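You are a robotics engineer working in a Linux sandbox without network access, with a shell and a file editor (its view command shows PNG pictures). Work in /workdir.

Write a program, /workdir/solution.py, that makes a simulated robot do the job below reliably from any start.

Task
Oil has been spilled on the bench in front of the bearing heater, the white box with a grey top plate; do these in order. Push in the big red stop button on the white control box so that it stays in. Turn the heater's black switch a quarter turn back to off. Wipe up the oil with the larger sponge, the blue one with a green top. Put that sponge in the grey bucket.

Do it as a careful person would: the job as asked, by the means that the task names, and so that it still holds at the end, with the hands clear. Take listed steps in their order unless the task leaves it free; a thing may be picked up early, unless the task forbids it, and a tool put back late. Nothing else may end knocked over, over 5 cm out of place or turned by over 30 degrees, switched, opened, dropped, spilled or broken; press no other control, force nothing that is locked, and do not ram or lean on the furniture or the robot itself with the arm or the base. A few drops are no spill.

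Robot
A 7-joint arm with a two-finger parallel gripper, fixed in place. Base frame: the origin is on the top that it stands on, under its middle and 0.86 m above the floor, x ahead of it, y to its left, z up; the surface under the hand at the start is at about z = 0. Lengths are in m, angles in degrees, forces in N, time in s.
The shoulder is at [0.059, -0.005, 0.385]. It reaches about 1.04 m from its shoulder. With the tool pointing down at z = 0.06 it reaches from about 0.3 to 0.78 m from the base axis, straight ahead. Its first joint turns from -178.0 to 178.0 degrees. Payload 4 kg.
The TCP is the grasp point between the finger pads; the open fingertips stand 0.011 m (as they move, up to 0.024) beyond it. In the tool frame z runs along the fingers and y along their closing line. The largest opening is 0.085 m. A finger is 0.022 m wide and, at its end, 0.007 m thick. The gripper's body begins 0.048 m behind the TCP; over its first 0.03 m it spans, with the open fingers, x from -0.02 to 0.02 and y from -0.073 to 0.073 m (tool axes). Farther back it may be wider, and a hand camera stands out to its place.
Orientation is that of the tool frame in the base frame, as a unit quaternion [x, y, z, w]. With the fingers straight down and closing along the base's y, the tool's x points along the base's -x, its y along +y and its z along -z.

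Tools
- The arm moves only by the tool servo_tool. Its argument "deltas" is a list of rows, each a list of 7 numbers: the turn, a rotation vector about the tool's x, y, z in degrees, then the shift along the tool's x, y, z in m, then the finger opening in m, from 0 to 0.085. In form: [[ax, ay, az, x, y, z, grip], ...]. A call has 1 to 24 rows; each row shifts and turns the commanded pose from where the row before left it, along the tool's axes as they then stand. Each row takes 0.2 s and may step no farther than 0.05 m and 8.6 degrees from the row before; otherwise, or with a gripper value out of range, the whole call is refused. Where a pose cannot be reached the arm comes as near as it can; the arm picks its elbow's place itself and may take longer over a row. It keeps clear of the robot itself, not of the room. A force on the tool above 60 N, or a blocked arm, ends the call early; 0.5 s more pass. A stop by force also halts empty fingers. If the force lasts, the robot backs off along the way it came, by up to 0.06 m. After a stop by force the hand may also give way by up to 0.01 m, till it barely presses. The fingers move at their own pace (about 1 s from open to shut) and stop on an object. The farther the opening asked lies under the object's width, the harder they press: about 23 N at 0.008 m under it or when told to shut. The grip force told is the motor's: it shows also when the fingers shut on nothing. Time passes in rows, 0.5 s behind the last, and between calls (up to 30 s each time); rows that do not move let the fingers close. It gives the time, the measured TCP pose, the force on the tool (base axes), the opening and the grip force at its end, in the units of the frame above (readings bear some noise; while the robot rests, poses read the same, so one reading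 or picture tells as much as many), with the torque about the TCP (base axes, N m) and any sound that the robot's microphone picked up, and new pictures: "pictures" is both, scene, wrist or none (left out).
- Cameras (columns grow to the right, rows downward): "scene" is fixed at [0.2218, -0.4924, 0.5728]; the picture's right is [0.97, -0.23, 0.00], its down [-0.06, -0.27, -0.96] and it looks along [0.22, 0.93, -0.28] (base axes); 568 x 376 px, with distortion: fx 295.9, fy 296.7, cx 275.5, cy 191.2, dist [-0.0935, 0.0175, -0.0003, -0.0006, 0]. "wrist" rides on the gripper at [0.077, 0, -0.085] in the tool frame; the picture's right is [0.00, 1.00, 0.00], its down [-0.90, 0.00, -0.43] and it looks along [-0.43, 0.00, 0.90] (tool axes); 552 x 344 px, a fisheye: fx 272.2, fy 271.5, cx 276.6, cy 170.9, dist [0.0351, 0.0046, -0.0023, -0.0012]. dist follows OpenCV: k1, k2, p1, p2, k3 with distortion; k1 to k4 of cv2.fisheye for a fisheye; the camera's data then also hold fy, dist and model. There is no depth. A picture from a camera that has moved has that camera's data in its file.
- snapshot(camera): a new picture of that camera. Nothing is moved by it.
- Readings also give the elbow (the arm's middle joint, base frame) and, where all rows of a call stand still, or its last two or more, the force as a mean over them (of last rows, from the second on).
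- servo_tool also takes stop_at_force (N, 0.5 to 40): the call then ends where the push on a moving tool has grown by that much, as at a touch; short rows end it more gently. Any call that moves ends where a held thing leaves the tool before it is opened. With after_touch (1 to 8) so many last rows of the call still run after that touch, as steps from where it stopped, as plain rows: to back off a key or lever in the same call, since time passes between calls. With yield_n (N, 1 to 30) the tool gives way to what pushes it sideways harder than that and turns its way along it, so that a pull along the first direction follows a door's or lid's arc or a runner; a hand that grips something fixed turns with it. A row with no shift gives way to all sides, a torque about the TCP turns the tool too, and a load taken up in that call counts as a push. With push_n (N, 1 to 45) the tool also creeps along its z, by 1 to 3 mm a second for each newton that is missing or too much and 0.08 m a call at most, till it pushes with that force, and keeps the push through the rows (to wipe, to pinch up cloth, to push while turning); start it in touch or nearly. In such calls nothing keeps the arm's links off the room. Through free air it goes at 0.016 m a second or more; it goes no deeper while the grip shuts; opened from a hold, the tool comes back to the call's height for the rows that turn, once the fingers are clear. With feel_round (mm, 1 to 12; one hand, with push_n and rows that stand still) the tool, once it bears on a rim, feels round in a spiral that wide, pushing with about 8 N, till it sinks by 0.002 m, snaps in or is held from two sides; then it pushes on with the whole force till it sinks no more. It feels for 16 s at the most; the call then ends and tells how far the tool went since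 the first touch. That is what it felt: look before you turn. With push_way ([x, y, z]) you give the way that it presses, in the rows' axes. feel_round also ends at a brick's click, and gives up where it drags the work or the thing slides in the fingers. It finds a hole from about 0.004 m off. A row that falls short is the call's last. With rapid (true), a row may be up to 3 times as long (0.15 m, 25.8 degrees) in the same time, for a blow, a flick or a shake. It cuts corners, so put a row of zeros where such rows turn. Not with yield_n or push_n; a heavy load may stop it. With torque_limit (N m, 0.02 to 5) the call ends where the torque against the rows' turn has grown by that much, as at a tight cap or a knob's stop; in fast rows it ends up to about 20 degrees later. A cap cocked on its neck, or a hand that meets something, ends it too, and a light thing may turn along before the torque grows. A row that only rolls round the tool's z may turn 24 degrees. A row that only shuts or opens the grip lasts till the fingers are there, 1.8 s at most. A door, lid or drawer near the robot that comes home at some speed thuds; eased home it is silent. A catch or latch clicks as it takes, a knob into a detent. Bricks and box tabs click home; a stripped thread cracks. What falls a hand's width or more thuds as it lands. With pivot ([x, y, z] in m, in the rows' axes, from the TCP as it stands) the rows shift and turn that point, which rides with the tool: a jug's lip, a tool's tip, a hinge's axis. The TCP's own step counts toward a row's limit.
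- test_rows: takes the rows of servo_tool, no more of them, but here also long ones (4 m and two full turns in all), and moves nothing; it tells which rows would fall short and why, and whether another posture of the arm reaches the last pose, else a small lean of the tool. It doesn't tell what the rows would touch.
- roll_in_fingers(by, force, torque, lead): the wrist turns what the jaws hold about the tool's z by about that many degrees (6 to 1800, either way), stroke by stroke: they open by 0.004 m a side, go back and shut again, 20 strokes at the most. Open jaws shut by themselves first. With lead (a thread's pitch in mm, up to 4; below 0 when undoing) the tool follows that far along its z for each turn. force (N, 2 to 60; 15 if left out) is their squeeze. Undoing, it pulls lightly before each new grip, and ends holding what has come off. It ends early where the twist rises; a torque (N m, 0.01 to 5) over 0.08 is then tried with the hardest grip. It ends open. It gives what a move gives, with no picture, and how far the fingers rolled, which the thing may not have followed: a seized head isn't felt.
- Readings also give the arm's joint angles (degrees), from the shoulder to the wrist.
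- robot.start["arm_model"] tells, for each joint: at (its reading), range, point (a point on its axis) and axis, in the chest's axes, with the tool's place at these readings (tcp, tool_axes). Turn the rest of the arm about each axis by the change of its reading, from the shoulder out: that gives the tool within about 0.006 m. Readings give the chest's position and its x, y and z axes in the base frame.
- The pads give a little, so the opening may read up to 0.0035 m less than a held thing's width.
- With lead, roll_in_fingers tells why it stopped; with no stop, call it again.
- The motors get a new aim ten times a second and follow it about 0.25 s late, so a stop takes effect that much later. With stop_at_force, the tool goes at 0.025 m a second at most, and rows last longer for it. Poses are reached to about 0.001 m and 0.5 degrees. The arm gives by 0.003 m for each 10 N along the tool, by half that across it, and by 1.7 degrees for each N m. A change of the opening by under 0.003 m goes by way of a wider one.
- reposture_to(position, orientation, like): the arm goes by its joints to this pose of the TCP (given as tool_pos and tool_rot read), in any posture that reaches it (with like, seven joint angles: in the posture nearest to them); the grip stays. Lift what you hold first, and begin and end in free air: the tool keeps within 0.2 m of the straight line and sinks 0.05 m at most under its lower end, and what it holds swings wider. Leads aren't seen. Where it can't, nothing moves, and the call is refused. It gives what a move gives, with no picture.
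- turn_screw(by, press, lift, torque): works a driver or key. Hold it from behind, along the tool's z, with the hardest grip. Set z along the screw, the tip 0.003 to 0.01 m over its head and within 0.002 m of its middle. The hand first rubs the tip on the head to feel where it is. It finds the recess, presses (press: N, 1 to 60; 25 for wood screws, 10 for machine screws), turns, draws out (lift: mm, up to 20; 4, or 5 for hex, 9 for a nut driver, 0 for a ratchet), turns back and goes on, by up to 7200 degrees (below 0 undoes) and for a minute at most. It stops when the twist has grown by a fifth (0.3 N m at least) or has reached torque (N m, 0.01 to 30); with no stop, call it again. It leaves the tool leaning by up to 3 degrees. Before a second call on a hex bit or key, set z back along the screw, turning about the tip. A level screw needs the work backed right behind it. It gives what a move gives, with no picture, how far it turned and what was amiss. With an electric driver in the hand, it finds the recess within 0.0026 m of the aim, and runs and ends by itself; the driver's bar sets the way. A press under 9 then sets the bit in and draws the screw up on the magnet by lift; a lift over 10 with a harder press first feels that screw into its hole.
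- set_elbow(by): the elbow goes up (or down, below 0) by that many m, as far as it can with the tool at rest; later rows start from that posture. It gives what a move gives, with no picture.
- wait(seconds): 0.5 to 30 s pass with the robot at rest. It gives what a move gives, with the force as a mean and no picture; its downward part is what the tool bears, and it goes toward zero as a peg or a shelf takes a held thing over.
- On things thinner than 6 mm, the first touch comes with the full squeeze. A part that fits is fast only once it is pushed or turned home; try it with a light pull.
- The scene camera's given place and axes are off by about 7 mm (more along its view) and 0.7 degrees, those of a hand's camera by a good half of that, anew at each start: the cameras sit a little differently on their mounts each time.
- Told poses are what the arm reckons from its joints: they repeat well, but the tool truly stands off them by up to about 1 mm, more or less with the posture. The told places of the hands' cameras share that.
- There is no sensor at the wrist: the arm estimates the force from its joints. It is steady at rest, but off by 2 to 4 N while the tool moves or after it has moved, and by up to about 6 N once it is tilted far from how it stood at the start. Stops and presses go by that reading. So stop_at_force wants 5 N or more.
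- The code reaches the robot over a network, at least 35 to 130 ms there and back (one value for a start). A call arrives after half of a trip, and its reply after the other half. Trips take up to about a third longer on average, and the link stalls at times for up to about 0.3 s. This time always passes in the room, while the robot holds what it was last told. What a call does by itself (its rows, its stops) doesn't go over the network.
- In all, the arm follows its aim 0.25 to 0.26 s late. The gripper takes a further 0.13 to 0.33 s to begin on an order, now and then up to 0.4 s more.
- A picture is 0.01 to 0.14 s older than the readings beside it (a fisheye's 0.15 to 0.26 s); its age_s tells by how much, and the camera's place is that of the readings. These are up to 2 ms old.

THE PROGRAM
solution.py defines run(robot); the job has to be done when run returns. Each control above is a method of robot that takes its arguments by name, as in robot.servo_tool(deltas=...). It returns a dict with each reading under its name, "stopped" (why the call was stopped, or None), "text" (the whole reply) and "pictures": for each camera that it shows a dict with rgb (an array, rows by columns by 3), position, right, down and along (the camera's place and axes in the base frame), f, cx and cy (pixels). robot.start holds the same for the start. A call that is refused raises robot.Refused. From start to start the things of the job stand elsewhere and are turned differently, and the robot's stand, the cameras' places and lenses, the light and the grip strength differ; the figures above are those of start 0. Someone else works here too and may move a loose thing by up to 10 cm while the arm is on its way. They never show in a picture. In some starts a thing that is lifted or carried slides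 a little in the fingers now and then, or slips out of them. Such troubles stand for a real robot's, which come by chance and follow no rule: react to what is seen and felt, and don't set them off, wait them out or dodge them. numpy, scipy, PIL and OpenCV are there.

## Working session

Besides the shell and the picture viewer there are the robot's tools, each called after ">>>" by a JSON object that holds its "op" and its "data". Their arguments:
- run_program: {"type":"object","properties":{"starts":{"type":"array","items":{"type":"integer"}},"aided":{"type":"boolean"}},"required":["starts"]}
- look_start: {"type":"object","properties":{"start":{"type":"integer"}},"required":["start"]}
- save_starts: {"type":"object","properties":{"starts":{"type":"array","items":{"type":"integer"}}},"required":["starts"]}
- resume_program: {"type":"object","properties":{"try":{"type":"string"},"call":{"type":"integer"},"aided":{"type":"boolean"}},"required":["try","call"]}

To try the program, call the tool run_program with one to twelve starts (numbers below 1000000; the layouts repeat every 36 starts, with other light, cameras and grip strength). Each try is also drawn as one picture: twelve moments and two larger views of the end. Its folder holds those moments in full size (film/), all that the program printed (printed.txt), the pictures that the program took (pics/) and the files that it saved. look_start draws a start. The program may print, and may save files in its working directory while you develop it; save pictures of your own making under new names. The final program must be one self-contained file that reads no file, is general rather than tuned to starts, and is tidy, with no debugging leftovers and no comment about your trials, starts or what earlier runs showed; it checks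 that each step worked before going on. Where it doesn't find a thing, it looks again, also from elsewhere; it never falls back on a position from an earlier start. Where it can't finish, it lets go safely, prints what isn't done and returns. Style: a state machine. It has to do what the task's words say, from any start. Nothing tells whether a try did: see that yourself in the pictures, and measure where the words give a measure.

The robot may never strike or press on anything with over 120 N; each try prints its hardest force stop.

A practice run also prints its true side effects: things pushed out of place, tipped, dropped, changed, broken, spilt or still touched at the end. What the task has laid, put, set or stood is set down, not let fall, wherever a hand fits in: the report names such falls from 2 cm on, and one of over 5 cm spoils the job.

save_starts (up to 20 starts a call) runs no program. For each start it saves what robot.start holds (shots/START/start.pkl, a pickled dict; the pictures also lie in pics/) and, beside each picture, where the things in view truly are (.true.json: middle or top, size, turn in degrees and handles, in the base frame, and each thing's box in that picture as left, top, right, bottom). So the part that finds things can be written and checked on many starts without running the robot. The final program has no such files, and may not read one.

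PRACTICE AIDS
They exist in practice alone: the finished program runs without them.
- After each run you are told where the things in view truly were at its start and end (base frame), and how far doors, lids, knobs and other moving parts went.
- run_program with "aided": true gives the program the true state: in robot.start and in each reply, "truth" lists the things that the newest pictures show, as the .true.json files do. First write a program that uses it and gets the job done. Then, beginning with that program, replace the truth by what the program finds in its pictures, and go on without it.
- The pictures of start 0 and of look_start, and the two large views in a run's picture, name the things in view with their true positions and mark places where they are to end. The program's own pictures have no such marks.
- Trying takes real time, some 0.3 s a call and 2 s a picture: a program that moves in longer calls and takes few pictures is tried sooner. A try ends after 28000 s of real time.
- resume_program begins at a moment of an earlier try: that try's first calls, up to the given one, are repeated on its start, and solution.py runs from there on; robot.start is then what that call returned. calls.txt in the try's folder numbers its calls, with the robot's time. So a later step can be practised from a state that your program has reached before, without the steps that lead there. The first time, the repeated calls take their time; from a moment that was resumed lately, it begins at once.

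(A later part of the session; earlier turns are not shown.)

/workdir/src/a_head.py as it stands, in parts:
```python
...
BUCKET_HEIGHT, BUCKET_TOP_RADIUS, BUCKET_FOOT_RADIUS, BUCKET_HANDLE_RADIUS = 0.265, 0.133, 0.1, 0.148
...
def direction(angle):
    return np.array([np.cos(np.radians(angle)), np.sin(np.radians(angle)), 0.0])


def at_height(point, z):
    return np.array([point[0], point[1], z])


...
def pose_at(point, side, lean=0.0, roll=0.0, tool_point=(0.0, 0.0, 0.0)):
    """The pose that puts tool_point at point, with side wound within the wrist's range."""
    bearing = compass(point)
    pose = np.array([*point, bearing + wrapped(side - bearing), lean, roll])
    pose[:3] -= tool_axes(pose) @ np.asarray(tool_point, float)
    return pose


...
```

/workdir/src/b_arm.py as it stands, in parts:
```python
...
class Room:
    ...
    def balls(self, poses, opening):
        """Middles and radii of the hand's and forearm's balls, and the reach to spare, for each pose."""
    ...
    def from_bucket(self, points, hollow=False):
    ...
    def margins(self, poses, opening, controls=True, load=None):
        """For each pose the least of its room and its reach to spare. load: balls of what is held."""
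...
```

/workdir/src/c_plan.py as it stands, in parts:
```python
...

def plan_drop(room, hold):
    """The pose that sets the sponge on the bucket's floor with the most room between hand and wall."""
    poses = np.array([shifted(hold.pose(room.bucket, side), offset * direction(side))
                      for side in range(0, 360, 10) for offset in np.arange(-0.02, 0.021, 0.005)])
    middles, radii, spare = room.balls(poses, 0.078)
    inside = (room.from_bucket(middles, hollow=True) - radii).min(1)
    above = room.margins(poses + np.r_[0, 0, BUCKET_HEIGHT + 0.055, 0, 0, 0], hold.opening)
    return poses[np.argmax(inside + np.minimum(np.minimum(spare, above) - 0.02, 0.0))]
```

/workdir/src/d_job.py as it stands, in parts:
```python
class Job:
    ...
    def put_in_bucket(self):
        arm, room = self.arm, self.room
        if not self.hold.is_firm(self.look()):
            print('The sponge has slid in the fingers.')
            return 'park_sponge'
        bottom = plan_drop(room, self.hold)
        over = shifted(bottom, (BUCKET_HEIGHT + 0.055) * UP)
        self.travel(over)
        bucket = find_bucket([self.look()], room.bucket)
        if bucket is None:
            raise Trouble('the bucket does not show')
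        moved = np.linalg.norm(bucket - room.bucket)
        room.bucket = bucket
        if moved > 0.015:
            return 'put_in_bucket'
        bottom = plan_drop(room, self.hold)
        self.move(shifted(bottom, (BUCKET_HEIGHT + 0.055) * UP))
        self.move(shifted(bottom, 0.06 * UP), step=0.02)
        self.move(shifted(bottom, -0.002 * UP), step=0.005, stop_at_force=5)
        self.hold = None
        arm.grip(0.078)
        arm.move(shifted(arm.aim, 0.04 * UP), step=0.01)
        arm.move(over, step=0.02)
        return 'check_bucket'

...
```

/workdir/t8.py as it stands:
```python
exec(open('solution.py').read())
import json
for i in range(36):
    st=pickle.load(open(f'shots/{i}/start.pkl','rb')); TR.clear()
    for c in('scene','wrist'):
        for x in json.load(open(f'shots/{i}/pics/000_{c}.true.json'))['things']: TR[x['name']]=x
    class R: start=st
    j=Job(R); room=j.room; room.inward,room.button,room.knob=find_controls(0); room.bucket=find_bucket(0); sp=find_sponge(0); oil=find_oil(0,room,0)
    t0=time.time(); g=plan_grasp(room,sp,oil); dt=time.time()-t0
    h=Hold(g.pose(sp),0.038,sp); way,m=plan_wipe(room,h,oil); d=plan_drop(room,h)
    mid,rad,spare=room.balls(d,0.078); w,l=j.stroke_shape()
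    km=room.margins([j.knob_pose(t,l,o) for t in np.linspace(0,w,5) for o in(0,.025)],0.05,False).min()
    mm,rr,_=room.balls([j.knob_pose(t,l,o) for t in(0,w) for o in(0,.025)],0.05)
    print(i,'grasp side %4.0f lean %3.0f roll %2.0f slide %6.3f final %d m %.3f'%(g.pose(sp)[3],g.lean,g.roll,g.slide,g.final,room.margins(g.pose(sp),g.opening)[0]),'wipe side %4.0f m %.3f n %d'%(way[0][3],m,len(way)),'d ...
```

View /workdir/start0/pics/000_scene.png

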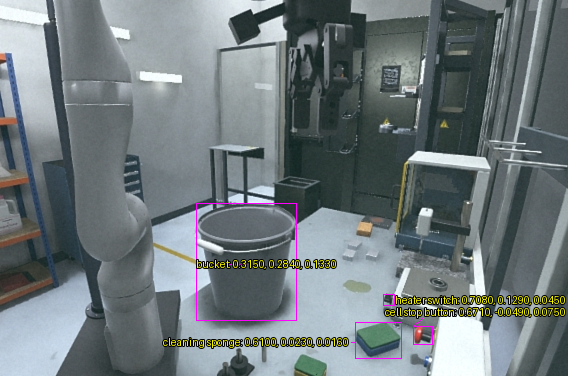

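```bash
cd /workdir && cat src/a_head.py src/b_arm.py src/stub.py src/c_plan.py src/d_job.py src/dev.py > solution.py && python3 t8.py; nproc
```

```text
0 grasp side    6 lean  15 roll  0 slide  0.000 final 1 m 0.036 wipe side   20 m 0.031 n 8 drop side   10 0.029 knob 36.0 -24.0 0.023 sp 0.042 0.4s
1 grasp side  -55 lean  15 roll  0 slide  0.000 final 1 m 0.050 wipe side   20 m 0.031 n 8 drop side   10 0.029 knob 36.0 -30.0 0.041 sp 0.031 0.4s
2 grasp side   -6 lean  15 roll  0 slide  0.000 final 1 m 0.092 wipe side   20 m 0.031 n 8 drop side  170 0.029 knob 36.0 -24.0 0.039 sp 0.080 0.5s
3 grasp side  -97 lean  15 roll  0 slide  0.000 final 1 m 0.047 wipe side   20 m 0.031 n 8 drop side  160 0.029 knob 36.0 -30.0 0.042 sp 0.083 0.4s
4 grasp side   33 lean  15 roll  0 slide  0.000 final 1 m 0.077 wipe side   20 m 0.031 n 8 drop side  170 0.029 knob 36.0 -30.0 0.049 sp 0.040 0.5s
5 grasp side -118 lean  15 roll  0 slide  0.000 final 1 m 0.051 wipe side  -60 m 0.027 n 6 drop side   10 0.029 knob 36.0 -18.0 0.049 sp 0.072 0.5s
6 grasp side  147 lean  15 roll  0 slide  0.000 final 1 m 0.026 wipe side   20 m 0.031 n 8 drop side  -20 0.029 knob 36.0 -18.0 0.048 sp 0.048 0.4s
7 grasp side  141 lean  15 roll  0 slide  0.000 final 1 m 0.043 wipe side   20 m 0.031 n 8 drop side  110 0.029 knob 36.0 -24.0 0.042 sp 0.073 0.4s
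8 grasp side   90 lean  15 roll  0 slide  0.000 final 1 m 0.065 wipe side   20 m 0.031 n 8 drop side   10 0.029 knob 36.0 -30.0 0.022 sp 0.037 0.4s
9 grasp side  -73 lean   8 roll  0 slide  0.000 final 1 m 0.066 wipe side  100 m 0.025 n 8 drop side   40 0.028 knob 36.0 -24.0 0.037 sp 0.028 0.4s
10 grasp side   53 lean  22 roll  0 slide -0.012 final 0 m -0.003 wipe side   40 m 0.014 n 8 drop side  -30 -0.004 knob 36.0 -24.0 0.042 sp 0.058 0.4s
11 grasp side   -7 lean  15 roll  0 slide  0.000 final 1 m 0.092 wipe side  -60 m 0.027 n 6 drop side  160 0.029 knob 36.0 -24.0 0.039 sp 0.085 0.4s
12 grasp side  143 lean  15 roll  0 slide  0.000 final 1 m 0.103 wipe side   60 m 0.018 n 8 drop side   10 0.029 knob 36.0 -24.0 0.035 sp 0.074 0.4s
13 grasp side   66 lean  15 roll  0 slide  0.000 final 1 m 0.048 wipe side   20 m 0.031 n 8 drop side   10 0.029 knob 36.0 -30.0 0.028 sp 0.085 0.5s
14 grasp side  -97 lean  15 roll  0 slide  0.000 final 1 m 0.046 wipe side   20 m 0.031 n 8 drop side  -10 0.029 knob 36.0 -30.0 0.036 sp 0.050 0.4s
15 grasp side  127 lean  22 roll  0 slide  0.012 final 1 m 0.014 wipe side   70 m -0.003 n 8 drop side  -40 0.015 knob 36.0 -18.0 0.035 sp -0.005 0.5s
16 grasp side  159 lean  15 roll  0 slide  0.000 final 1 m 0.039 wipe side   20 m 0.031 n 8 drop side   90 0.029 knob 36.0 -24.0 0.041 sp 0.062 0.4s
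17 grasp side  -63 lean  15 roll  0 slide  0.000 final 1 m 0.048 wipe side   20 m 0.031 n 8 drop side  -90 0.029 knob 36.0 -30.0 0.022 sp 0.018 0.4s
18 grasp side -124 lean  15 roll  0 slide  0.000 final 1 m 0.078 wipe side   20 m 0.031 n 8 drop side  170 0.029 knob 36.0 -24.0 0.033 sp 0.035 0.4s
19 grasp side   13 lean  15 roll  0 slide -0.012 final 1 m 0.025 wipe side   30 m 0.031 n 8 drop side   20 0.027 knob 36.0 -30.0 0.054 sp 0.079 0.4s
20 grasp side    1 lean  15 roll  0 slide  0.000 final 1 m 0.045 wipe side   30 m 0.028 n 8 drop side  -70 0.029 knob 36.0 -18.0 0.027 sp -0.004 0.4s
21 grasp side   58 lean  22 roll  0 slide -0.012 final 1 m 0.022 wipe side  -60 m 0.027 n 6 drop side  -80 -0.004 knob 36.0 -18.0 0.043 sp 0.065 0.4s
22 grasp side   44 lean  15 roll  0 slide  0.000 final 1 m 0.041 wipe side   30 m 0.027 n 8 drop side  170 0.029 knob 36.0 -24.0 0.036 sp 0.002 0.4s
23 grasp side   24 lean   8 roll  0 slide -0.012 final 1 m 0.024 wipe side   30 m 0.029 n 8 drop side   60 0.030 knob 36.0 -24.0 0.041 sp -0.010 0.4s
24 grasp side  -48 lean  15 roll  0 slide  0.000 final 1 m 0.055 wipe side   20 m 0.031 n 8 drop side  170 0.029 knob 36.0 -30.0 0.050 sp 0.002 0.4s
25 grasp side  129 lean  15 roll  0 slide  0.000 final 1 m 0.056 wipe side   20 m 0.031 n 8 drop side   10 0.029 knob 36.0 -18.0 0.049 sp 0.025 0.4s
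26 grasp side  181 lean   8 roll  0 slide  0.000 final 1 m 0.027 wipe side  110 m 0.027 n 6 drop side  130 0.028 knob 36.0 -24.0 0.047 sp 0.022 0.5s
27 grasp side  -75 lean  15 roll  0 slide  0.000 final 1 m 0.046 wipe side   20 m 0.031 n 8 drop side  170 0.029 knob 36.0 -30.0 0.024 sp 0.078 0.5s
28 grasp side -102 lean  15 roll  0 slide  0.000 final 1 m 0.029 wipe side  -60 m 0.027 n 6 drop side  170 0.029 knob 36.0 -18.0 0.048 sp 0.047 0.4s
29 grasp side    4 lean  15 roll  0 slide  0.000 final 1 m 0.047 wipe side   20 m 0.031 n 8 drop side   10 0.029 knob 36.0 -24.0 0.026 sp -0.010 0.5s
30 grasp side  168 lean  15 roll  0 slide  0.000 final 1 m 0.031 wipe side  -80 m 0.029 n 8 drop side  -20 0.029 knob 36.0 -24.0 0.047 sp 0.023 0.4s
31 grasp side  -46 lean  15 roll  0 slide  0.000 final 1 m 0.026 wipe side   40 m 0.019 n 8 drop side   80 0.029 knob 36.0 -24.0 0.044 sp 0.057 0.4s
32 grasp side  -58 lean  22 roll  0 slide  0.000 final 1 m 0.021 wipe side   20 m 0.030 n 8 drop side   40 0.008 knob 36.0 -30.0 0.031 sp 0.066 0.5s
33 grasp side   -6 lean  22 roll  0 slide -0.012 final 1 m 0.007 wipe side   30 m 0.030 n 8 drop side  130 -0.004 knob 36.0 -24.0 0.052 sp 0.042 0.4s
34 grasp side   58 lean  15 roll  0 slide -0.012 final 1 m 0.021 wipe side  -60 m 0.027 n 6 drop side   50 0.027 knob 36.0 -24.0 0.028 sp 0.074 0.4s
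35 grasp side  -93 lean  15 roll  0 slide  0.000 final 1 m 0.034 wipe side   60 m 0.018 n 8 drop side   10 0.029 knob 36.0 -24.0 0.030 sp 0.019 0.4s
2
```

```bash
cd /workdir && python3 - <<'E'
s=open('src/c_plan.py').read()
old=s[s.index('def plan_drop'):]
new='''def plan_drop(room, hold, near_side):
    """The pose that sets the sponge on the bucket's floor with room between hand and wall."""
    poses, awkward = [], []
    for side, offset, upright in itertools.product(range(0, 360, 10), np.arange(-0.02, 0.021, 0.005), (0.0, 0.35)):
        tilt = hold.tilt * (1.0 - upright)
        poses.append(pose_at(at_height(room.bucket + offset * direction(side), hold.size[2] / 2), side, *tilt, hold.middle))
        awkward.append(0.02 * upright + 2e-5 * abs(poses[-1][3] - near_side))
    poses = np.array(poses)
    middles, radii, spare = room.balls(poses, 0.078)
    inside = (room.from_bucket(middles, hollow=True) - radii).min(1)
    above = room.margins(poses + np.r_[0, 0, BUCKET_HEIGHT + 0.055, 0, 0, 0], hold.opening)
    return poses[np.argmax(inside + np.minimum(np.minimum(spare, above) - 0.02, 0.0) - awkward)]


'''
open('src/c_plan.py','w').write(s.replace(old,new))
s=open('src/d_job.py').read()
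s=s.replace("plan_drop(room, self.hold)","plan_drop(room, self.hold, arm.aim[3])")
open('src/d_job.py','w').write(s)
s=open('t8.py').read()
s=s.replace("plan_drop(room,h)","plan_drop(room,h,way[0][3])")
open('t8.py','w').write(s)
E
cat > mk.sh <<'E'
#!/bin/bash
cd /workdir
case $1 in
 stub) cat src/a_head.py src/b_arm.py src/stub.py src/c_plan.py src/d_job.py src/dev.py > solution.py;;
 dev) cat src/a_head.py src/b_arm.py src/v_see.py src/c_plan.py src/d_job.py src/dev.py > solution.py;;
 final) cat src/a_head.py src/b_arm.py src/v_see.py src/c_plan.py src/d_job.py > solution.py;;
esac
E
chmod +x mk.sh; ./mk.sh stub; python3 t8.py | grep -E '^(10|15|21|32|33|0) '
```

```text
0 grasp side    6 lean  15 roll  0 slide  0.000 final 1 m 0.036 wipe side   20 m 0.031 n 8 drop side   20 0.029 knob 36.0 -24.0 0.023 sp 0.042 0.4s
10 grasp side   53 lean  22 roll  0 slide -0.012 final 0 m -0.003 wipe side   40 m 0.014 n 8 drop side   40 0.029 knob 36.0 -24.0 0.042 sp 0.058 0.4s
15 grasp side  127 lean  22 roll  0 slide  0.012 final 1 m 0.014 wipe side   70 m -0.003 n 8 drop side   70 0.031 knob 36.0 -18.0 0.035 sp -0.005 0.5s
21 grasp side   58 lean  22 roll  0 slide -0.012 final 1 m 0.022 wipe side  -60 m 0.027 n 6 drop side  -60 0.029 knob 36.0 -18.0 0.043 sp 0.065 0.4s
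32 grasp side  -58 lean  22 roll  0 slide  0.000 final 1 m 0.021 wipe side   20 m 0.030 n 8 drop side   20 0.031 knob 36.0 -30.0 0.031 sp 0.066 0.4s
33 grasp side   -6 lean  22 roll  0 slide -0.012 final 1 m 0.007 wipe side   30 m 0.030 n 8 drop side   30 0.029 knob 36.0 -24.0 0.052 sp 0.042 0.4s
```

>>> {"op": "run_program", "data": {"starts": [0,2], "aided": true}}

```text
start 0: the program ran to its end; ended at 138 s after 86 calls; force stops 0; side effects: none; picture: runs/009_start0/film.png
truly, at the start (base frame, m): cell stop button middle [0.671, -0.049, 0.075], slid to 0.0 (shut 0.0, open 0.006); heater switch middle [0.708, 0.129, 0.045], turned to 90.0 degrees (shut 0.0, open 90.0); cleaning sponge middle [0.61, 0.023, 0.016]; bucket middle [0.315, 0.284, 0.133], turned -47.0 degrees; degreaser spray bottle trigger middle [0.411, -0.381, 0.18], turned to -0.0 degrees (shut 0.0, open 20.0)
truly, at the end (base frame, m): cell stop button middle [0.675, -0.053, 0.075], slid to 0.006 (shut 0.0, open 0.006); heater switch middle [0.708, 0.129, 0.045], turned to -0.0 degrees (shut 0.0, open 90.0); cleaning sponge middle [0.327, 0.292, 0.02]; bucket middle [0.315, 0.284, 0.133], turned -47.0 degrees; bucket handle middle [0.217, 0.194, 0.238], turned to 93.0 degrees (shut 93.0, open -93.0); dowel pin middle [0.318, 0.035, 0.028], turned -45.0 degrees; dowel pin middle [0.258, 0.018, 0.036], turned -45.0 degrees; dowel pin middle [0.226, -0.014, 0.036], turned -45.0 degrees
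truly, parts that move: cell stop button slides from 0 (shut) to 6 (open) mm: 0 at the start, 0 to 6 on the way, 6 at the end; heater switch turns from 0 (shut) to 90 (open) degrees: 90 at the start, -0 to 90 on the way, -0 at the end; degreaser spray bottle trigger turns from 0 (shut) to 20 (open) degrees: -0 at the start, -0 to -0 on the way, -0 at the end; bucket handle turns from 93 (shut) to -93 (open) degrees: 93 at the start, 93 to 93 on the way, 93 at the end; reset button slides from 0 (shut) to 4 (open) mm: -0 at the start, -0 to -0 on the way, -0 at the end; bench scale tare button slides from 0 (shut) to 2 (open) mm: -0 at the start, -0 to -0 on the way, -0 at the end; gauge lifting handle slides from 0 (shut) to 42 (open) mm: -0 at the start, -0 to -0 on the way, -0 at the end
The stop button stands 5.7 mm deeper; heard: click.
The switch points to 52.2 degrees.
The switch points to -0.0 degrees.
The job is done.
survey press_button find_switch turn_switch turn_switch pick_sponge wipe check_bench put_in_bucket check_bucket

start 2: the program ran to its end; ended at 130 s after 88 calls; force stops 0; side effects: none; picture: runs/009_start2/film.png
truly, at the start (base frame, m): cell stop button middle [0.706, -0.013, 0.075], slid to 0.0 (shut 0.0, open 0.006); heater switch middle [0.744, 0.165, 0.045], turned to 90.0 degrees (shut 0.0, open 90.0); cleaning sponge middle [0.528, 0.062, 0.016]; bucket middle [0.33, 0.325, 0.133], turned 62.0 degrees; bucket handle middle [0.447, 0.262, 0.238], turned to 93.0 degrees (shut 93.0, open -93.0)
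truly, at the end (base frame, m): cell stop button middle [0.711, -0.017, 0.075], slid to 0.006 (shut 0.0, open 0.006); heater switch middle [0.744, 0.165, 0.045], turned to -0.0 degrees (shut 0.0, open 90.0); cleaning sponge middle [0.348, 0.328, 0.02]; bucket middle [0.33, 0.325, 0.133], turned 62.0 degrees; bucket handle middle [0.447, 0.262, 0.238], turned to 93.0 degrees (shut 93.0, open -93.0); dowel pin middle [0.354, 0.071, 0.028], turned -45.0 degrees; dowel pin middle [0.293, 0.053, 0.036], turned -45.0 degrees; dowel pin middle [0.262, 0.021, 0.036], turned -45.0 degrees
truly, parts that move: cell stop button slides from 0 (shut) to 6 (open) mm: 0 at the start, 0 to 6 on the way, 6 at the end; heater switch turns from 0 (shut) to 90 (open) degrees: 90 at the start, -0 to 90 on the way, -0 at the end; bucket handle turns from 93 (shut) to -93 (open) degrees: 93 at the start, 93 to 93 on the way, 93 at the end; reset button slides from 0 (shut) to 4 (open) mm: -0 at the start, -0 to -0 on the way, -0 at the end; bench scale tare button slides from 0 (shut) to 2 (open) mm: -0 at the start, -0 to -0 on the way, -0 at the end; gauge lifting handle slides from 0 (shut) to 42 (open) mm: -0 at the start, -0 to -0 on the way, -0 at the end; degreaser spray bottle trigger turns from 0 (shut) to 20 (open) degrees: -0 at the start, -0 to -0 on the way, -0 at the end
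The stop button stands 6.4 mm deeper; heard: click.
The switch points to 51.2 degrees.
The switch points to -0.0 degrees.
The job is done.
survey press_button find_switch turn_switch turn_switch pick_sponge wipe check_bench put_in_bucket check_bucket
```

View /workdir/runs/009_start0/film.png

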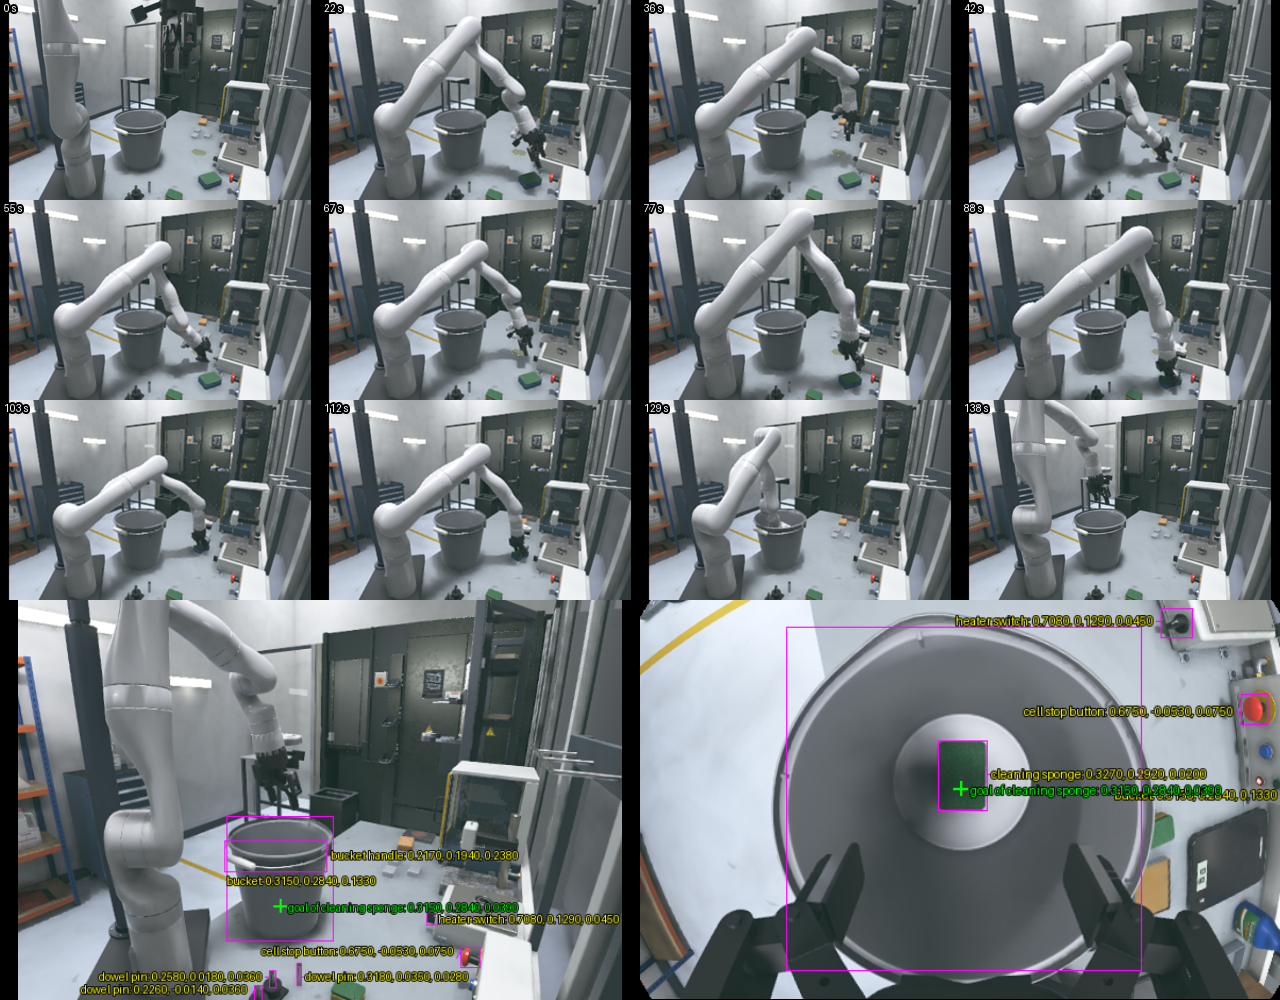

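```bash
cd /workdir; ls runs/009_start0 runs/009_start0/pics | head -60; cut -c1-260 runs/009_start0/log.txt
```

```text
runs/009_start0:
calls.txt
film
film.png
log.txt
pics
printed.txt
solution.py
views.pkl

runs/009_start0/pics:
000_scene.json
000_scene.png
000_wrist.json
000_wrist.png
004_wrist.json
004_wrist.png
007_wrist.json
007_wrist.png
011_wrist.json
011_wrist.png
019_wrist.json
019_wrist.png
023_wrist.json
023_wrist.png
026_wrist.json
026_wrist.png
038_wrist.json
038_wrist.png
049_wrist.json
049_wrist.png
054_wrist.json
054_wrist.png
060_wrist.json
060_wrist.png
064_wrist.json
064_wrist.png
070_wrist.json
070_wrist.png
076_wrist.json
076_wrist.png
088_wrist.json
088_wrist.png
090_wrist.json
090_wrist.png
094_wrist.json
094_wrist.png
105_wrist.json
105_wrist.png
1 survey t=14.5 n=0  pos=[0.3853, 0.27, 0.4797] F=[-1.5, -0.7, 0.3] M=[-0.03, -0.23, -0.05] w=0.0851 gf=0.0 j=[37, 15, -4, 75, 1, 90, 125]   
2 survey t=15.2 n=1  pos=[0.3853, 0.2699, 0.48] F=[-1.43, -0.52, -0.09] M=[-0.04, -0.23, -0.06] w=0.0851 gf=0.0 j=[37, 15, -4, 75, 1, 90, 125]   
   snap 0 sponge [0.61, 0.023, 0.016]
3 survey t=18.0 n=10  pos=[0.5481, 0.0476, 0.3801] F=[-0.5, -1.4, 0.4] M=[0.04, 0.07, 0.02] w=0.0851 gf=0.0 j=[12, 26, 10, 78, -4, 77, 134]   
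4 survey t=18.8 n=1  pos=[0.5481, 0.0477, 0.3802] F=[-0.34, -1.07, 0.06] M=[0.02, 0.08, -0.07] w=0.0851 gf=0.0 j=[12, 26, 10, 78, -4, 77, 134]   
   snap 1 sponge [0.61, 0.023, 0.016]
5 press_button t=21.6 n=11  pos=[0.6293, -0.0064, 0.1504] F=[-1.6, 0.1, 0.5] M=[-0.01, -0.09, -0.06] w=0.0851 gf=0.0 j=[30, 48, 28, 102, 15, 18, 108]   
6 press_button t=22.4 n=1  pos=[0.6292, -0.0066, 0.1504] F=[-1.45, -0.29, 0.41] M=[0.03, -0.09, -0.07] w=0.0851 gf=0.0 j=[30, 48, 28, 102, 15, 18, 108]   
   snap 2 sponge [0.61, 0.023, 0.016]
7 press_button t=24.4 n=1  pos=[0.6292, -0.0066, 0.1504] F=[-1.61, -0.33, 0.45] M=[0.05, -0.09, -0.02] w=0.0 gf=16.4 j=[30, 48, 28, 102, 15, 18, 108]   
8 press_button t=26.0 n=5  pos=[0.6357, -0.0133, 0.088] F=[-1.5, 0.2, 1.1] M=[-0.04, 0.02, 0.18] w=0.0 gf=16.6 j=[37, 59, 35, 104, 15, 7, 99]   
9 press_button t=28.5 n=10 {'stop_at_force': 18} pos=[0.6525, -0.0259, 0.0873] F=[-2.1, -0.3, 0.6] M=[-0.01, 0.08, -0.02] w=0.0 gf=16.1 j=[32, 59, 32, 101, 17, 8, 101] stopped in row 10: the force on the tool changed by as much as was asked; the commanded pose
10 press_button t=30.4 n=7  pos=[0.6297, -0.008, 0.1507] F=[-1.4, 0.1, 0.0] M=[-0.25, -0.02, -0.02] w=0.0 gf=16.2 j=[30, 47, 27, 102, 18, 18, 105]   
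11 press_button t=32.6 n=1  pos=[0.6293, -0.0079, 0.1501] F=[-0.87, 0.05, 0.61] M=[-0.07, 0.09, 0.07] w=0.0851 gf=0.0 j=[30, 47, 27, 102, 19, 18, 105]   
12 press_button t=33.3 n=1  pos=[0.6293, -0.0079, 0.1501] F=[-0.87, -0.03, 0.77] M=[-0.06, 0.14, 0.04] w=0.0851 gf=0.0 j=[30, 47, 27, 102, 19, 18, 105]   
   snap 3 sponge [0.61, 0.023, 0.016]
13 find_switch t=35.6 n=8  pos=[0.6738, 0.1644, 0.1742] F=[-0.7, -1.0, 0.8] M=[-0.04, -0.23, -0.03] w=0.0851 gf=0.1 j=[21, 54, 6, 65, 3, 57, 116]   
14 find_switch t=36.3 n=1  pos=[0.6738, 0.1642, 0.1747] F=[-0.21, -1.14, 0.56] M=[0.02, -0.17, -0.08] w=0.0851 gf=0.1 j=[21, 54, 6, 66, 3, 57, 116]   
   snap 4 sponge [0.61, 0.023, 0.016]
15 find_switch t=37.6 n=3  pos=[0.6883, 0.1501, 0.1049] F=[-0.7, -0.5, 0.3] M=[0.04, 0.06, -0.07] w=0.0851 gf=0.1 j=[33, 60, 17, 75, 12, 39, 101]   
16 find_switch t=38.3 n=1  pos=[0.6881, 0.1498, 0.1048] F=[-0.65, -0.63, -0.58] M=[-0.01, 0.02, -0.07] w=0.0851 gf=0.1 j=[33, 60, 17, 75, 12, 39, 101]   
   snap 5 sponge [0.61, 0.023, 0.016]
17 turn_switch t=39.8 n=1  pos=[0.6881, 0.1498, 0.1048] F=[-0.57, -0.21, -0.43] M=[-0.04, 0.03, -0.05] w=0.0503 gf=0.0 j=[33, 60, 17, 75, 12, 39, 101]   
18 turn_switch t=41.7 n=6  pos=[0.6718, 0.1543, 0.0569] F=[-1.2, -0.3, -2.0] M=[-0.14, -0.12, 0.13] w=0.0503 gf=0.1 j=[30, 61, 18, 110, 6, -31, 93]   
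19 turn_switch t=43.2 n=5 {'stop_at_force': 9} pos=[0.6892, 0.1373, 0.0567] F=[-0.8, -1.5, -0.5] M=[0.04, 0.04, 0.19] w=0.0503 gf=0.1 j=[26, 62, 18, 107, 10, -30, 93]   
20 turn_switch t=45.1 n=1  pos=[0.6886, 0.1365, 0.0561] F=[-1.77, -1.56, -0.11] M=[0.0, 0.12, 0.07] w=0.0333 gf=23.1 j=[26, 62, 18, 107, 10, -30, 93]   
21 turn_switch t=48.2 n=13 {'torque_limit': 1.5} pos=[0.695, 0.1427, 0.0587] F=[-2.6, -0.9, -1.6] M=[0.01, 0.07, 0.06] w=0.0333 gf=22.5 j=[31, 65, 15, 72, 14, 38, 99]   
22 turn_switch t=49.8 n=1  pos=[0.6959, 0.1426, 0.0599] F=[-1.85, -0.65, -0.24] M=[0.07, -0.06, 0.03] w=0.05 gf=0.1 j=[31, 65, 15, 71, 14, 38, 99]   
23 turn_switch t=51.0 n=3  pos=[0.6778, 0.1606, 0.0598] F=[-1.0, 0.1, 0.0] M=[-0.09, -0.22, 0.05] w=0.05 gf=0.0 j=[33, 64, 16, 74, 15, 38, 97]   
24 turn_switch t=51.9 n=2  pos=[0.674, 0.1638, 0.0848] F=[-0.6, -1.0, 0.0] M=[0.11, -0.08, -0.01] w=0.05 gf=0.1 j=[34, 61, 15, 76, 15, 38, 97]   
25 turn_switch t=52.7 n=1  pos=[0.6741, 0.1636, 0.0844] F=[-0.62, -1.2, -0.09] M=[0.12, -0.09, -0.01] w=0.05 gf=0.1 j=[34, 61, 16, 76, 15, 38, 97]   
   snap 6 sponge [0.61, 0.023, 0.016]
26 turn_switch t=54.5 n=6  pos=[0.6719, 0.1547, 0.0573] F=[-0.4, -0.1, -1.1] M=[0.01, -0.06, -0.06] w=0.05 gf=0.1 j=[31, 62, 19, 110, 7, -31, 91]   
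27 turn_switch t=56.1 n=5 {'stop_at_force': 9} pos=[0.6886, 0.1369, 0.0566] F=[-1.7, -0.2, 0.0] M=[-0.04, 0.14, -0.06] w=0.05 gf=0.1 j=[27, 62, 18, 107, 11, -30, 91]   
28 turn_switch t=57.7 n=1  pos=[0.6885, 0.136, 0.0568] F=[-1.56, -0.93, -0.44] M=[-0.01, -0.01, -0.13] w=0.01 gf=22.8 j=[27, 62, 19, 107, 11, -30, 91]   
29 turn_switch t=60.8 n=13 {'torque_limit': 1.5} pos=[0.6949, 0.1425, 0.0597] F=[-1.8, 0.3, 0.4] M=[-0.08, -0.33, -0.08] w=0.01 gf=23.4 j=[30, 64, 14, 72, 16, 38, 98]  click 
30 turn_switch t=62.2 n=1  pos=[0.6952, 0.1423, 0.0596] F=[-1.08, 0.05, -0.19] M=[-0.17, 0.02, 0.05] w=0.05 gf=0.1 j=[30, 65, 14, 71, 16, 39, 98]   
31 turn_switch t=63.4 n=3  pos=[0.6777, 0.1599, 0.0595] F=[-0.1, 0.0, 0.2] M=[-0.02, 0.18, 0.01] w=0.05 gf=0.0 j=[33, 64, 15, 74, 16, 38, 96]   
32 turn_switch t=64.3 n=2  pos=[0.6732, 0.1632, 0.0848] F=[-1.0, -0.1, -0.2] M=[-0.01, -0.1, -0.02] w=0.05 gf=0.0 j=[33, 61, 15, 76, 16, 38, 96]   
33 turn_switch t=65.2 n=1  pos=[0.6739, 0.1634, 0.0851] F=[-0.79, -0.13, 0.23] M=[-0.01, 0.02, 0.03] w=0.05 gf=0.1 j=[33, 61, 15, 76, 16, 38, 96]   
   snap 7 sponge [0.61, 0.023, 0.016]
34 pick_sponge t=67.0 n=1  pos=[0.6739, 0.1633, 0.0851] F=[-1.05, -0.26, -0.13] M=[-0.07, -0.08, 0.01] w=0.0847 gf=0.0 j=[33, 60, 15, 76, 16, 37, 96]   
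35 pick_sponge t=69.3 n=9  pos=[0.5699, 0.062, 0.2094] F=[0.1, -0.8, 1.2] M=[0.08, 0.0, -0.09] w=0.0847 gf=0.2 j=[16, 36, 5, 97, 11, 41, 115]   
36 pick_sponge t=70.1 n=1  pos=[0.57, 0.0621, 0.2095] F=[0.03, -0.52, 1.44] M=[-0.05, -0.03, -0.15] w=0.0847 gf=0.1 j=[16, 36, 5, 97, 11, 41, 114]   
   snap 8 sponge [0.61, 0.023, 0.016]
37 pick_sponge t=72.2 n=1  pos=[0.57, 0.0621, 0.2095] F=[-0.12, -0.12, 0.95] M=[-0.1, -0.03, -0.11] w=0.0781 gf=0.1 j=[16, 36, 5, 97, 11, 41, 114]   
38 pick_sponge t=77.4 n=23  pos=[0.606, 0.0209, 0.1197] F=[-0.1, -0.2, -0.2] M=[-0.12, -0.04, 0.12] w=0.0781 gf=0.0 j=[14, 46, 19, 103, -42, 23, 42]   
39 pick_sponge t=78.2 n=1  pos=[0.6059, 0.0211, 0.12] F=[-0.1, -0.7, -0.45] M=[-0.13, -0.07, 0.08] w=0.0781 gf=0.1 j=[14, 46, 19, 103, -42, 23, 42]   
   snap 9 sponge [0.61, 0.023, 0.016]
40 pick_sponge t=79.0 n=1  pos=[0.6059, 0.0211, 0.1199] F=[0.07, -0.48, -0.39] M=[-0.15, -0.03, 0.1] w=0.0781 gf=0.0 j=[14, 46, 19, 103, -42, 23, 42]   
41 pick_sponge t=81.6 n=5 {'stop_at_force': 7} pos=[0.606, 0.0211, 0.0697] F=[-1.2, -0.3, 0.1] M=[0.01, -0.18, 0.1] w=0.0781 gf=0.0 j=[10, 51, 13, 103, -44, 16, 45]   
42 pick_sponge t=82.3 n=1  pos=[0.6059, 0.0213, 0.0698] F=[-1.19, -0.67, -0.11] M=[0.09, -0.17, 0.08] w=0.0781 gf=0.0 j=[10, 51, 13, 103, -44, 16, 45]   
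   snap 10 sponge [0.61, 0.023, 0.016]
43 pick_sponge t=83.2 n=1  pos=[0.606, 0.0213, 0.0699] F=[-0.87, -0.6, -0.2] M=[0.02, -0.15, 0.05] w=0.0781 gf=0.0 j=[10, 51, 13, 103, -44, 16, 45]   
44 pick_sponge t=85.3 n=4 {'stop_at_force': 7} pos=[0.6054, 0.0218, 0.0297] F=[-0.1, -1.2, -0.1] M=[0.14, -0.04, 0.05] w=0.0781 gf=0.0 j=[6, 56, 7, 102, -45, 10, 48]   
45 pick_sponge t=87.4 n=1  pos=[0.6066, 0.0218, 0.0323] F=[-1.09, -1.14, 3.12] M=[-0.02, -0.12, -0.14] w=0.0407 gf=8.4 j=[6, 56, 7, 102, -45, 10, 48]   
46 pick_sponge t=88.1 n=1  pos=[0.6066, 0.0218, 0.0323] F=[-1.61, -0.87, 4.99] M=[-0.02, -0.1, -0.14] w=0.0407 gf=8.4 j=[6, 56, 7, 102, -45, 10, 48]   
   snap 11 sponge [0.611, 0.023, 0.016]
47 pick_sponge t=89.5 n=3  pos=[0.6053, 0.022, 0.0594] F=[-0.1, 0.0, 0.3] M=[0.02, 0.01, 0.18] w=0.04 gf=6.9 j=[10, 52, 13, 103, -48, 15, 49]   
48 wipe t=92.7 n=13  pos=[0.6538, 0.2237, 0.069] F=[-0.8, -0.1, -0.7] M=[0.01, -0.31, -0.02] w=0.04 gf=6.7 j=[33, 59, 22, 84, -39, 29, 29]   
49 wipe t=93.5 n=1  pos=[0.6537, 0.2236, 0.069] F=[-0.67, -0.69, -0.02] M=[0.07, -0.27, -0.02] w=0.04 gf=6.9 j=[33, 59, 22, 84, -39, 29, 29]   
   snap 12 sponge [0.659, 0.226, 0.048]
50 wipe t=94.7 n=3  pos=[0.6537, 0.2236, 0.069] F=[-0.84, -0.57, -0.05] M=[0.01, -0.24, -0.01] w=0.04 gf=6.8 j=[33, 59, 22, 84, -39, 29, 29]   
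51 wipe t=96.7 n=7  pos=[0.6552, 0.2239, 0.0329] F=[-1.2, -1.3, 4.9] M=[0.02, -0.06, 0.07] w=0.0407 gf=8.6 j=[31, 63, 19, 83, -40, 26, 30]   
52 wipe t=97.8 n=3  pos=[0.6551, 0.2238, 0.0324] F=[-1.04, -1.25, 5.16] M=[0.04, -0.04, 0.11] w=0.0407 gf=8.8 j=[31, 63, 19, 83, -40, 26, 30]   
53 wipe t=103.2 n=24  pos=[0.7021, 0.2881, 0.032] F=[-2.7, -0.7, 3.8] M=[-0.17, 0.06, -0.1] w=0.0403 gf=8.5 j=[37, 70, 27, 64, -39, 38, 19]   
54 wipe t=108.6 n=24  pos=[0.6384, 0.2558, 0.0328] F=[0.4, 1.3, 3.3] M=[0.17, 0.1, 0.04] w=0.0403 gf=8.2 j=[36, 62, 20, 84, -41, 25, 28]   
55 wipe t=112.3 n=16  pos=[0.656, 0.2244, 0.033] F=[1.5, -0.3, 3.7] M=[0.19, -0.1, 0.15] w=0.0403 gf=8.3 j=[32, 63, 20, 83, -41, 26, 31]   
56 wipe t=113.7 n=4  pos=[0.6538, 0.2237, 0.0696] F=[-0.8, -0.8, -0.1] M=[0.08, -0.27, -0.13] w=0.04 gf=6.4 j=[33, 59, 22, 84, -39, 30, 29]   
57 check_bench t=115.9 n=8  pos=[0.5667, 0.2023, 0.189] F=[-0.3, -1.0, -0.3] M=[0.09, -0.19, 0.12] w=0.04 gf=6.4 j=[35, 38, 23, 101, -33, 32, 38]   
58 check_bench t=116.7 n=1  pos=[0.5669, 0.2024, 0.1887] F=[-0.07, -0.94, -0.25] M=[0.02, -0.23, 0.1] w=0.04 gf=7.0 j=[35, 38, 23, 101, -33, 32, 38]   
   snap 13 sponge [0.571, 0.206, 0.167]
59 put_in_bucket t=117.5 n=1  pos=[0.5669, 0.2024, 0.1887] F=[-0.25, -0.74, -0.21] M=[0.0, -0.21, 0.1] w=0.04 gf=6.5 j=[35, 38, 23, 101, -33, 32, 38]   
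   snap 14 sponge [0.571, 0.206, 0.167]
60 put_in_bucket t=121.5 n=16  pos=[0.3249, 0.2896, 0.3507] F=[-0.7, -0.8, -0.6] M=[0.09, -0.11, 0.02] w=0.04 gf=6.7 j=[79, 6, 31, 114, 2, 47, -21]   
61 put_in_bucket t=122.3 n=1  pos=[0.3252, 0.2895, 0.3506] F=[-0.29, -0.82, -0.7] M=[0.07, -0.01, 0.09] w=0.04 gf=6.8 j=[79, 6, 31, 114, 2, 47, -21]   
   snap 15 sponge [0.33, 0.292, 0.329]
62 put_in_bucket t=123.2 n=1  pos=[0.3252, 0.2895, 0.3507] F=[0.21, -0.8, -0.41] M=[0.06, 0.04, 0.08] w=0.04 gf=7.1 j=[79, 6, 31, 114, 2, 47, -21]   
63 put_in_bucket t=126.3 n=13  pos=[0.3244, 0.2895, 0.0904] F=[-0.7, 0.5, 0.0] M=[-0.1, -0.06, 0.07] w=0.04 gf=7.0 j=[55, 41, 5, 132, -18, -7, -4]   
64 put_in_bucket t=129.4 n=13 {'stop_at_force': 5} pos=[0.3248, 0.2896, 0.04] F=[-0.3, -0.1, 1.4] M=[-0.19, 0.04, 0.04] w=0.04 gf=7.8 j=[52, 50, 1, 131, -17, -16, -6] stopped in row 13: the force on the tool changed by as much as was asked; the commanded pose 
65 put_in_bucket t=130.8 n=1  pos=[0.3246, 0.2893, 0.0397] F=[-0.23, -0.25, 0.66] M=[-0.21, -0.05, 0.06] w=0.0784 gf=0.0 j=[52, 50, 1, 131, -17, -16, -6]   
66 put_in_bucket t=132.2 n=4  pos=[0.3244, 0.2888, 0.0794] F=[0.5, -0.4, 0.4] M=[-0.06, 0.16, -0.22] w=0.0781 gf=0.0 j=[54, 43, 4, 132, -17, -9, -5]   
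67 put_in_bucket t=135.5 n=14  pos=[0.324, 0.2899, 0.3495] F=[-0.2, -0.1, -0.5] M=[0.14, -0.05, -0.06] w=0.0781 gf=0.1 j=[81, 6, 32, 115, 3, 46, -21]   
68 check_bucket t=136.7 n=1  pos=[0.3242, 0.29, 0.3497] F=[-0.61, 0.71, 0.18] M=[0.04, -0.02, -0.08] w=0.0851 gf=0.1 j=[81, 6, 32, 115, 2, 46, -21]   
69 check_bucket t=137.4 n=1  pos=[0.3242, 0.29, 0.3496] F=[-0.37, 0.72, 0.02] M=[0.06, 0.0, -0.08] w=0.0851 gf=0.1 j=[81, 6, 32, 115, 2, 46, -21]   
   snap 16 sponge [0.327, 0.292, 0.02]
```

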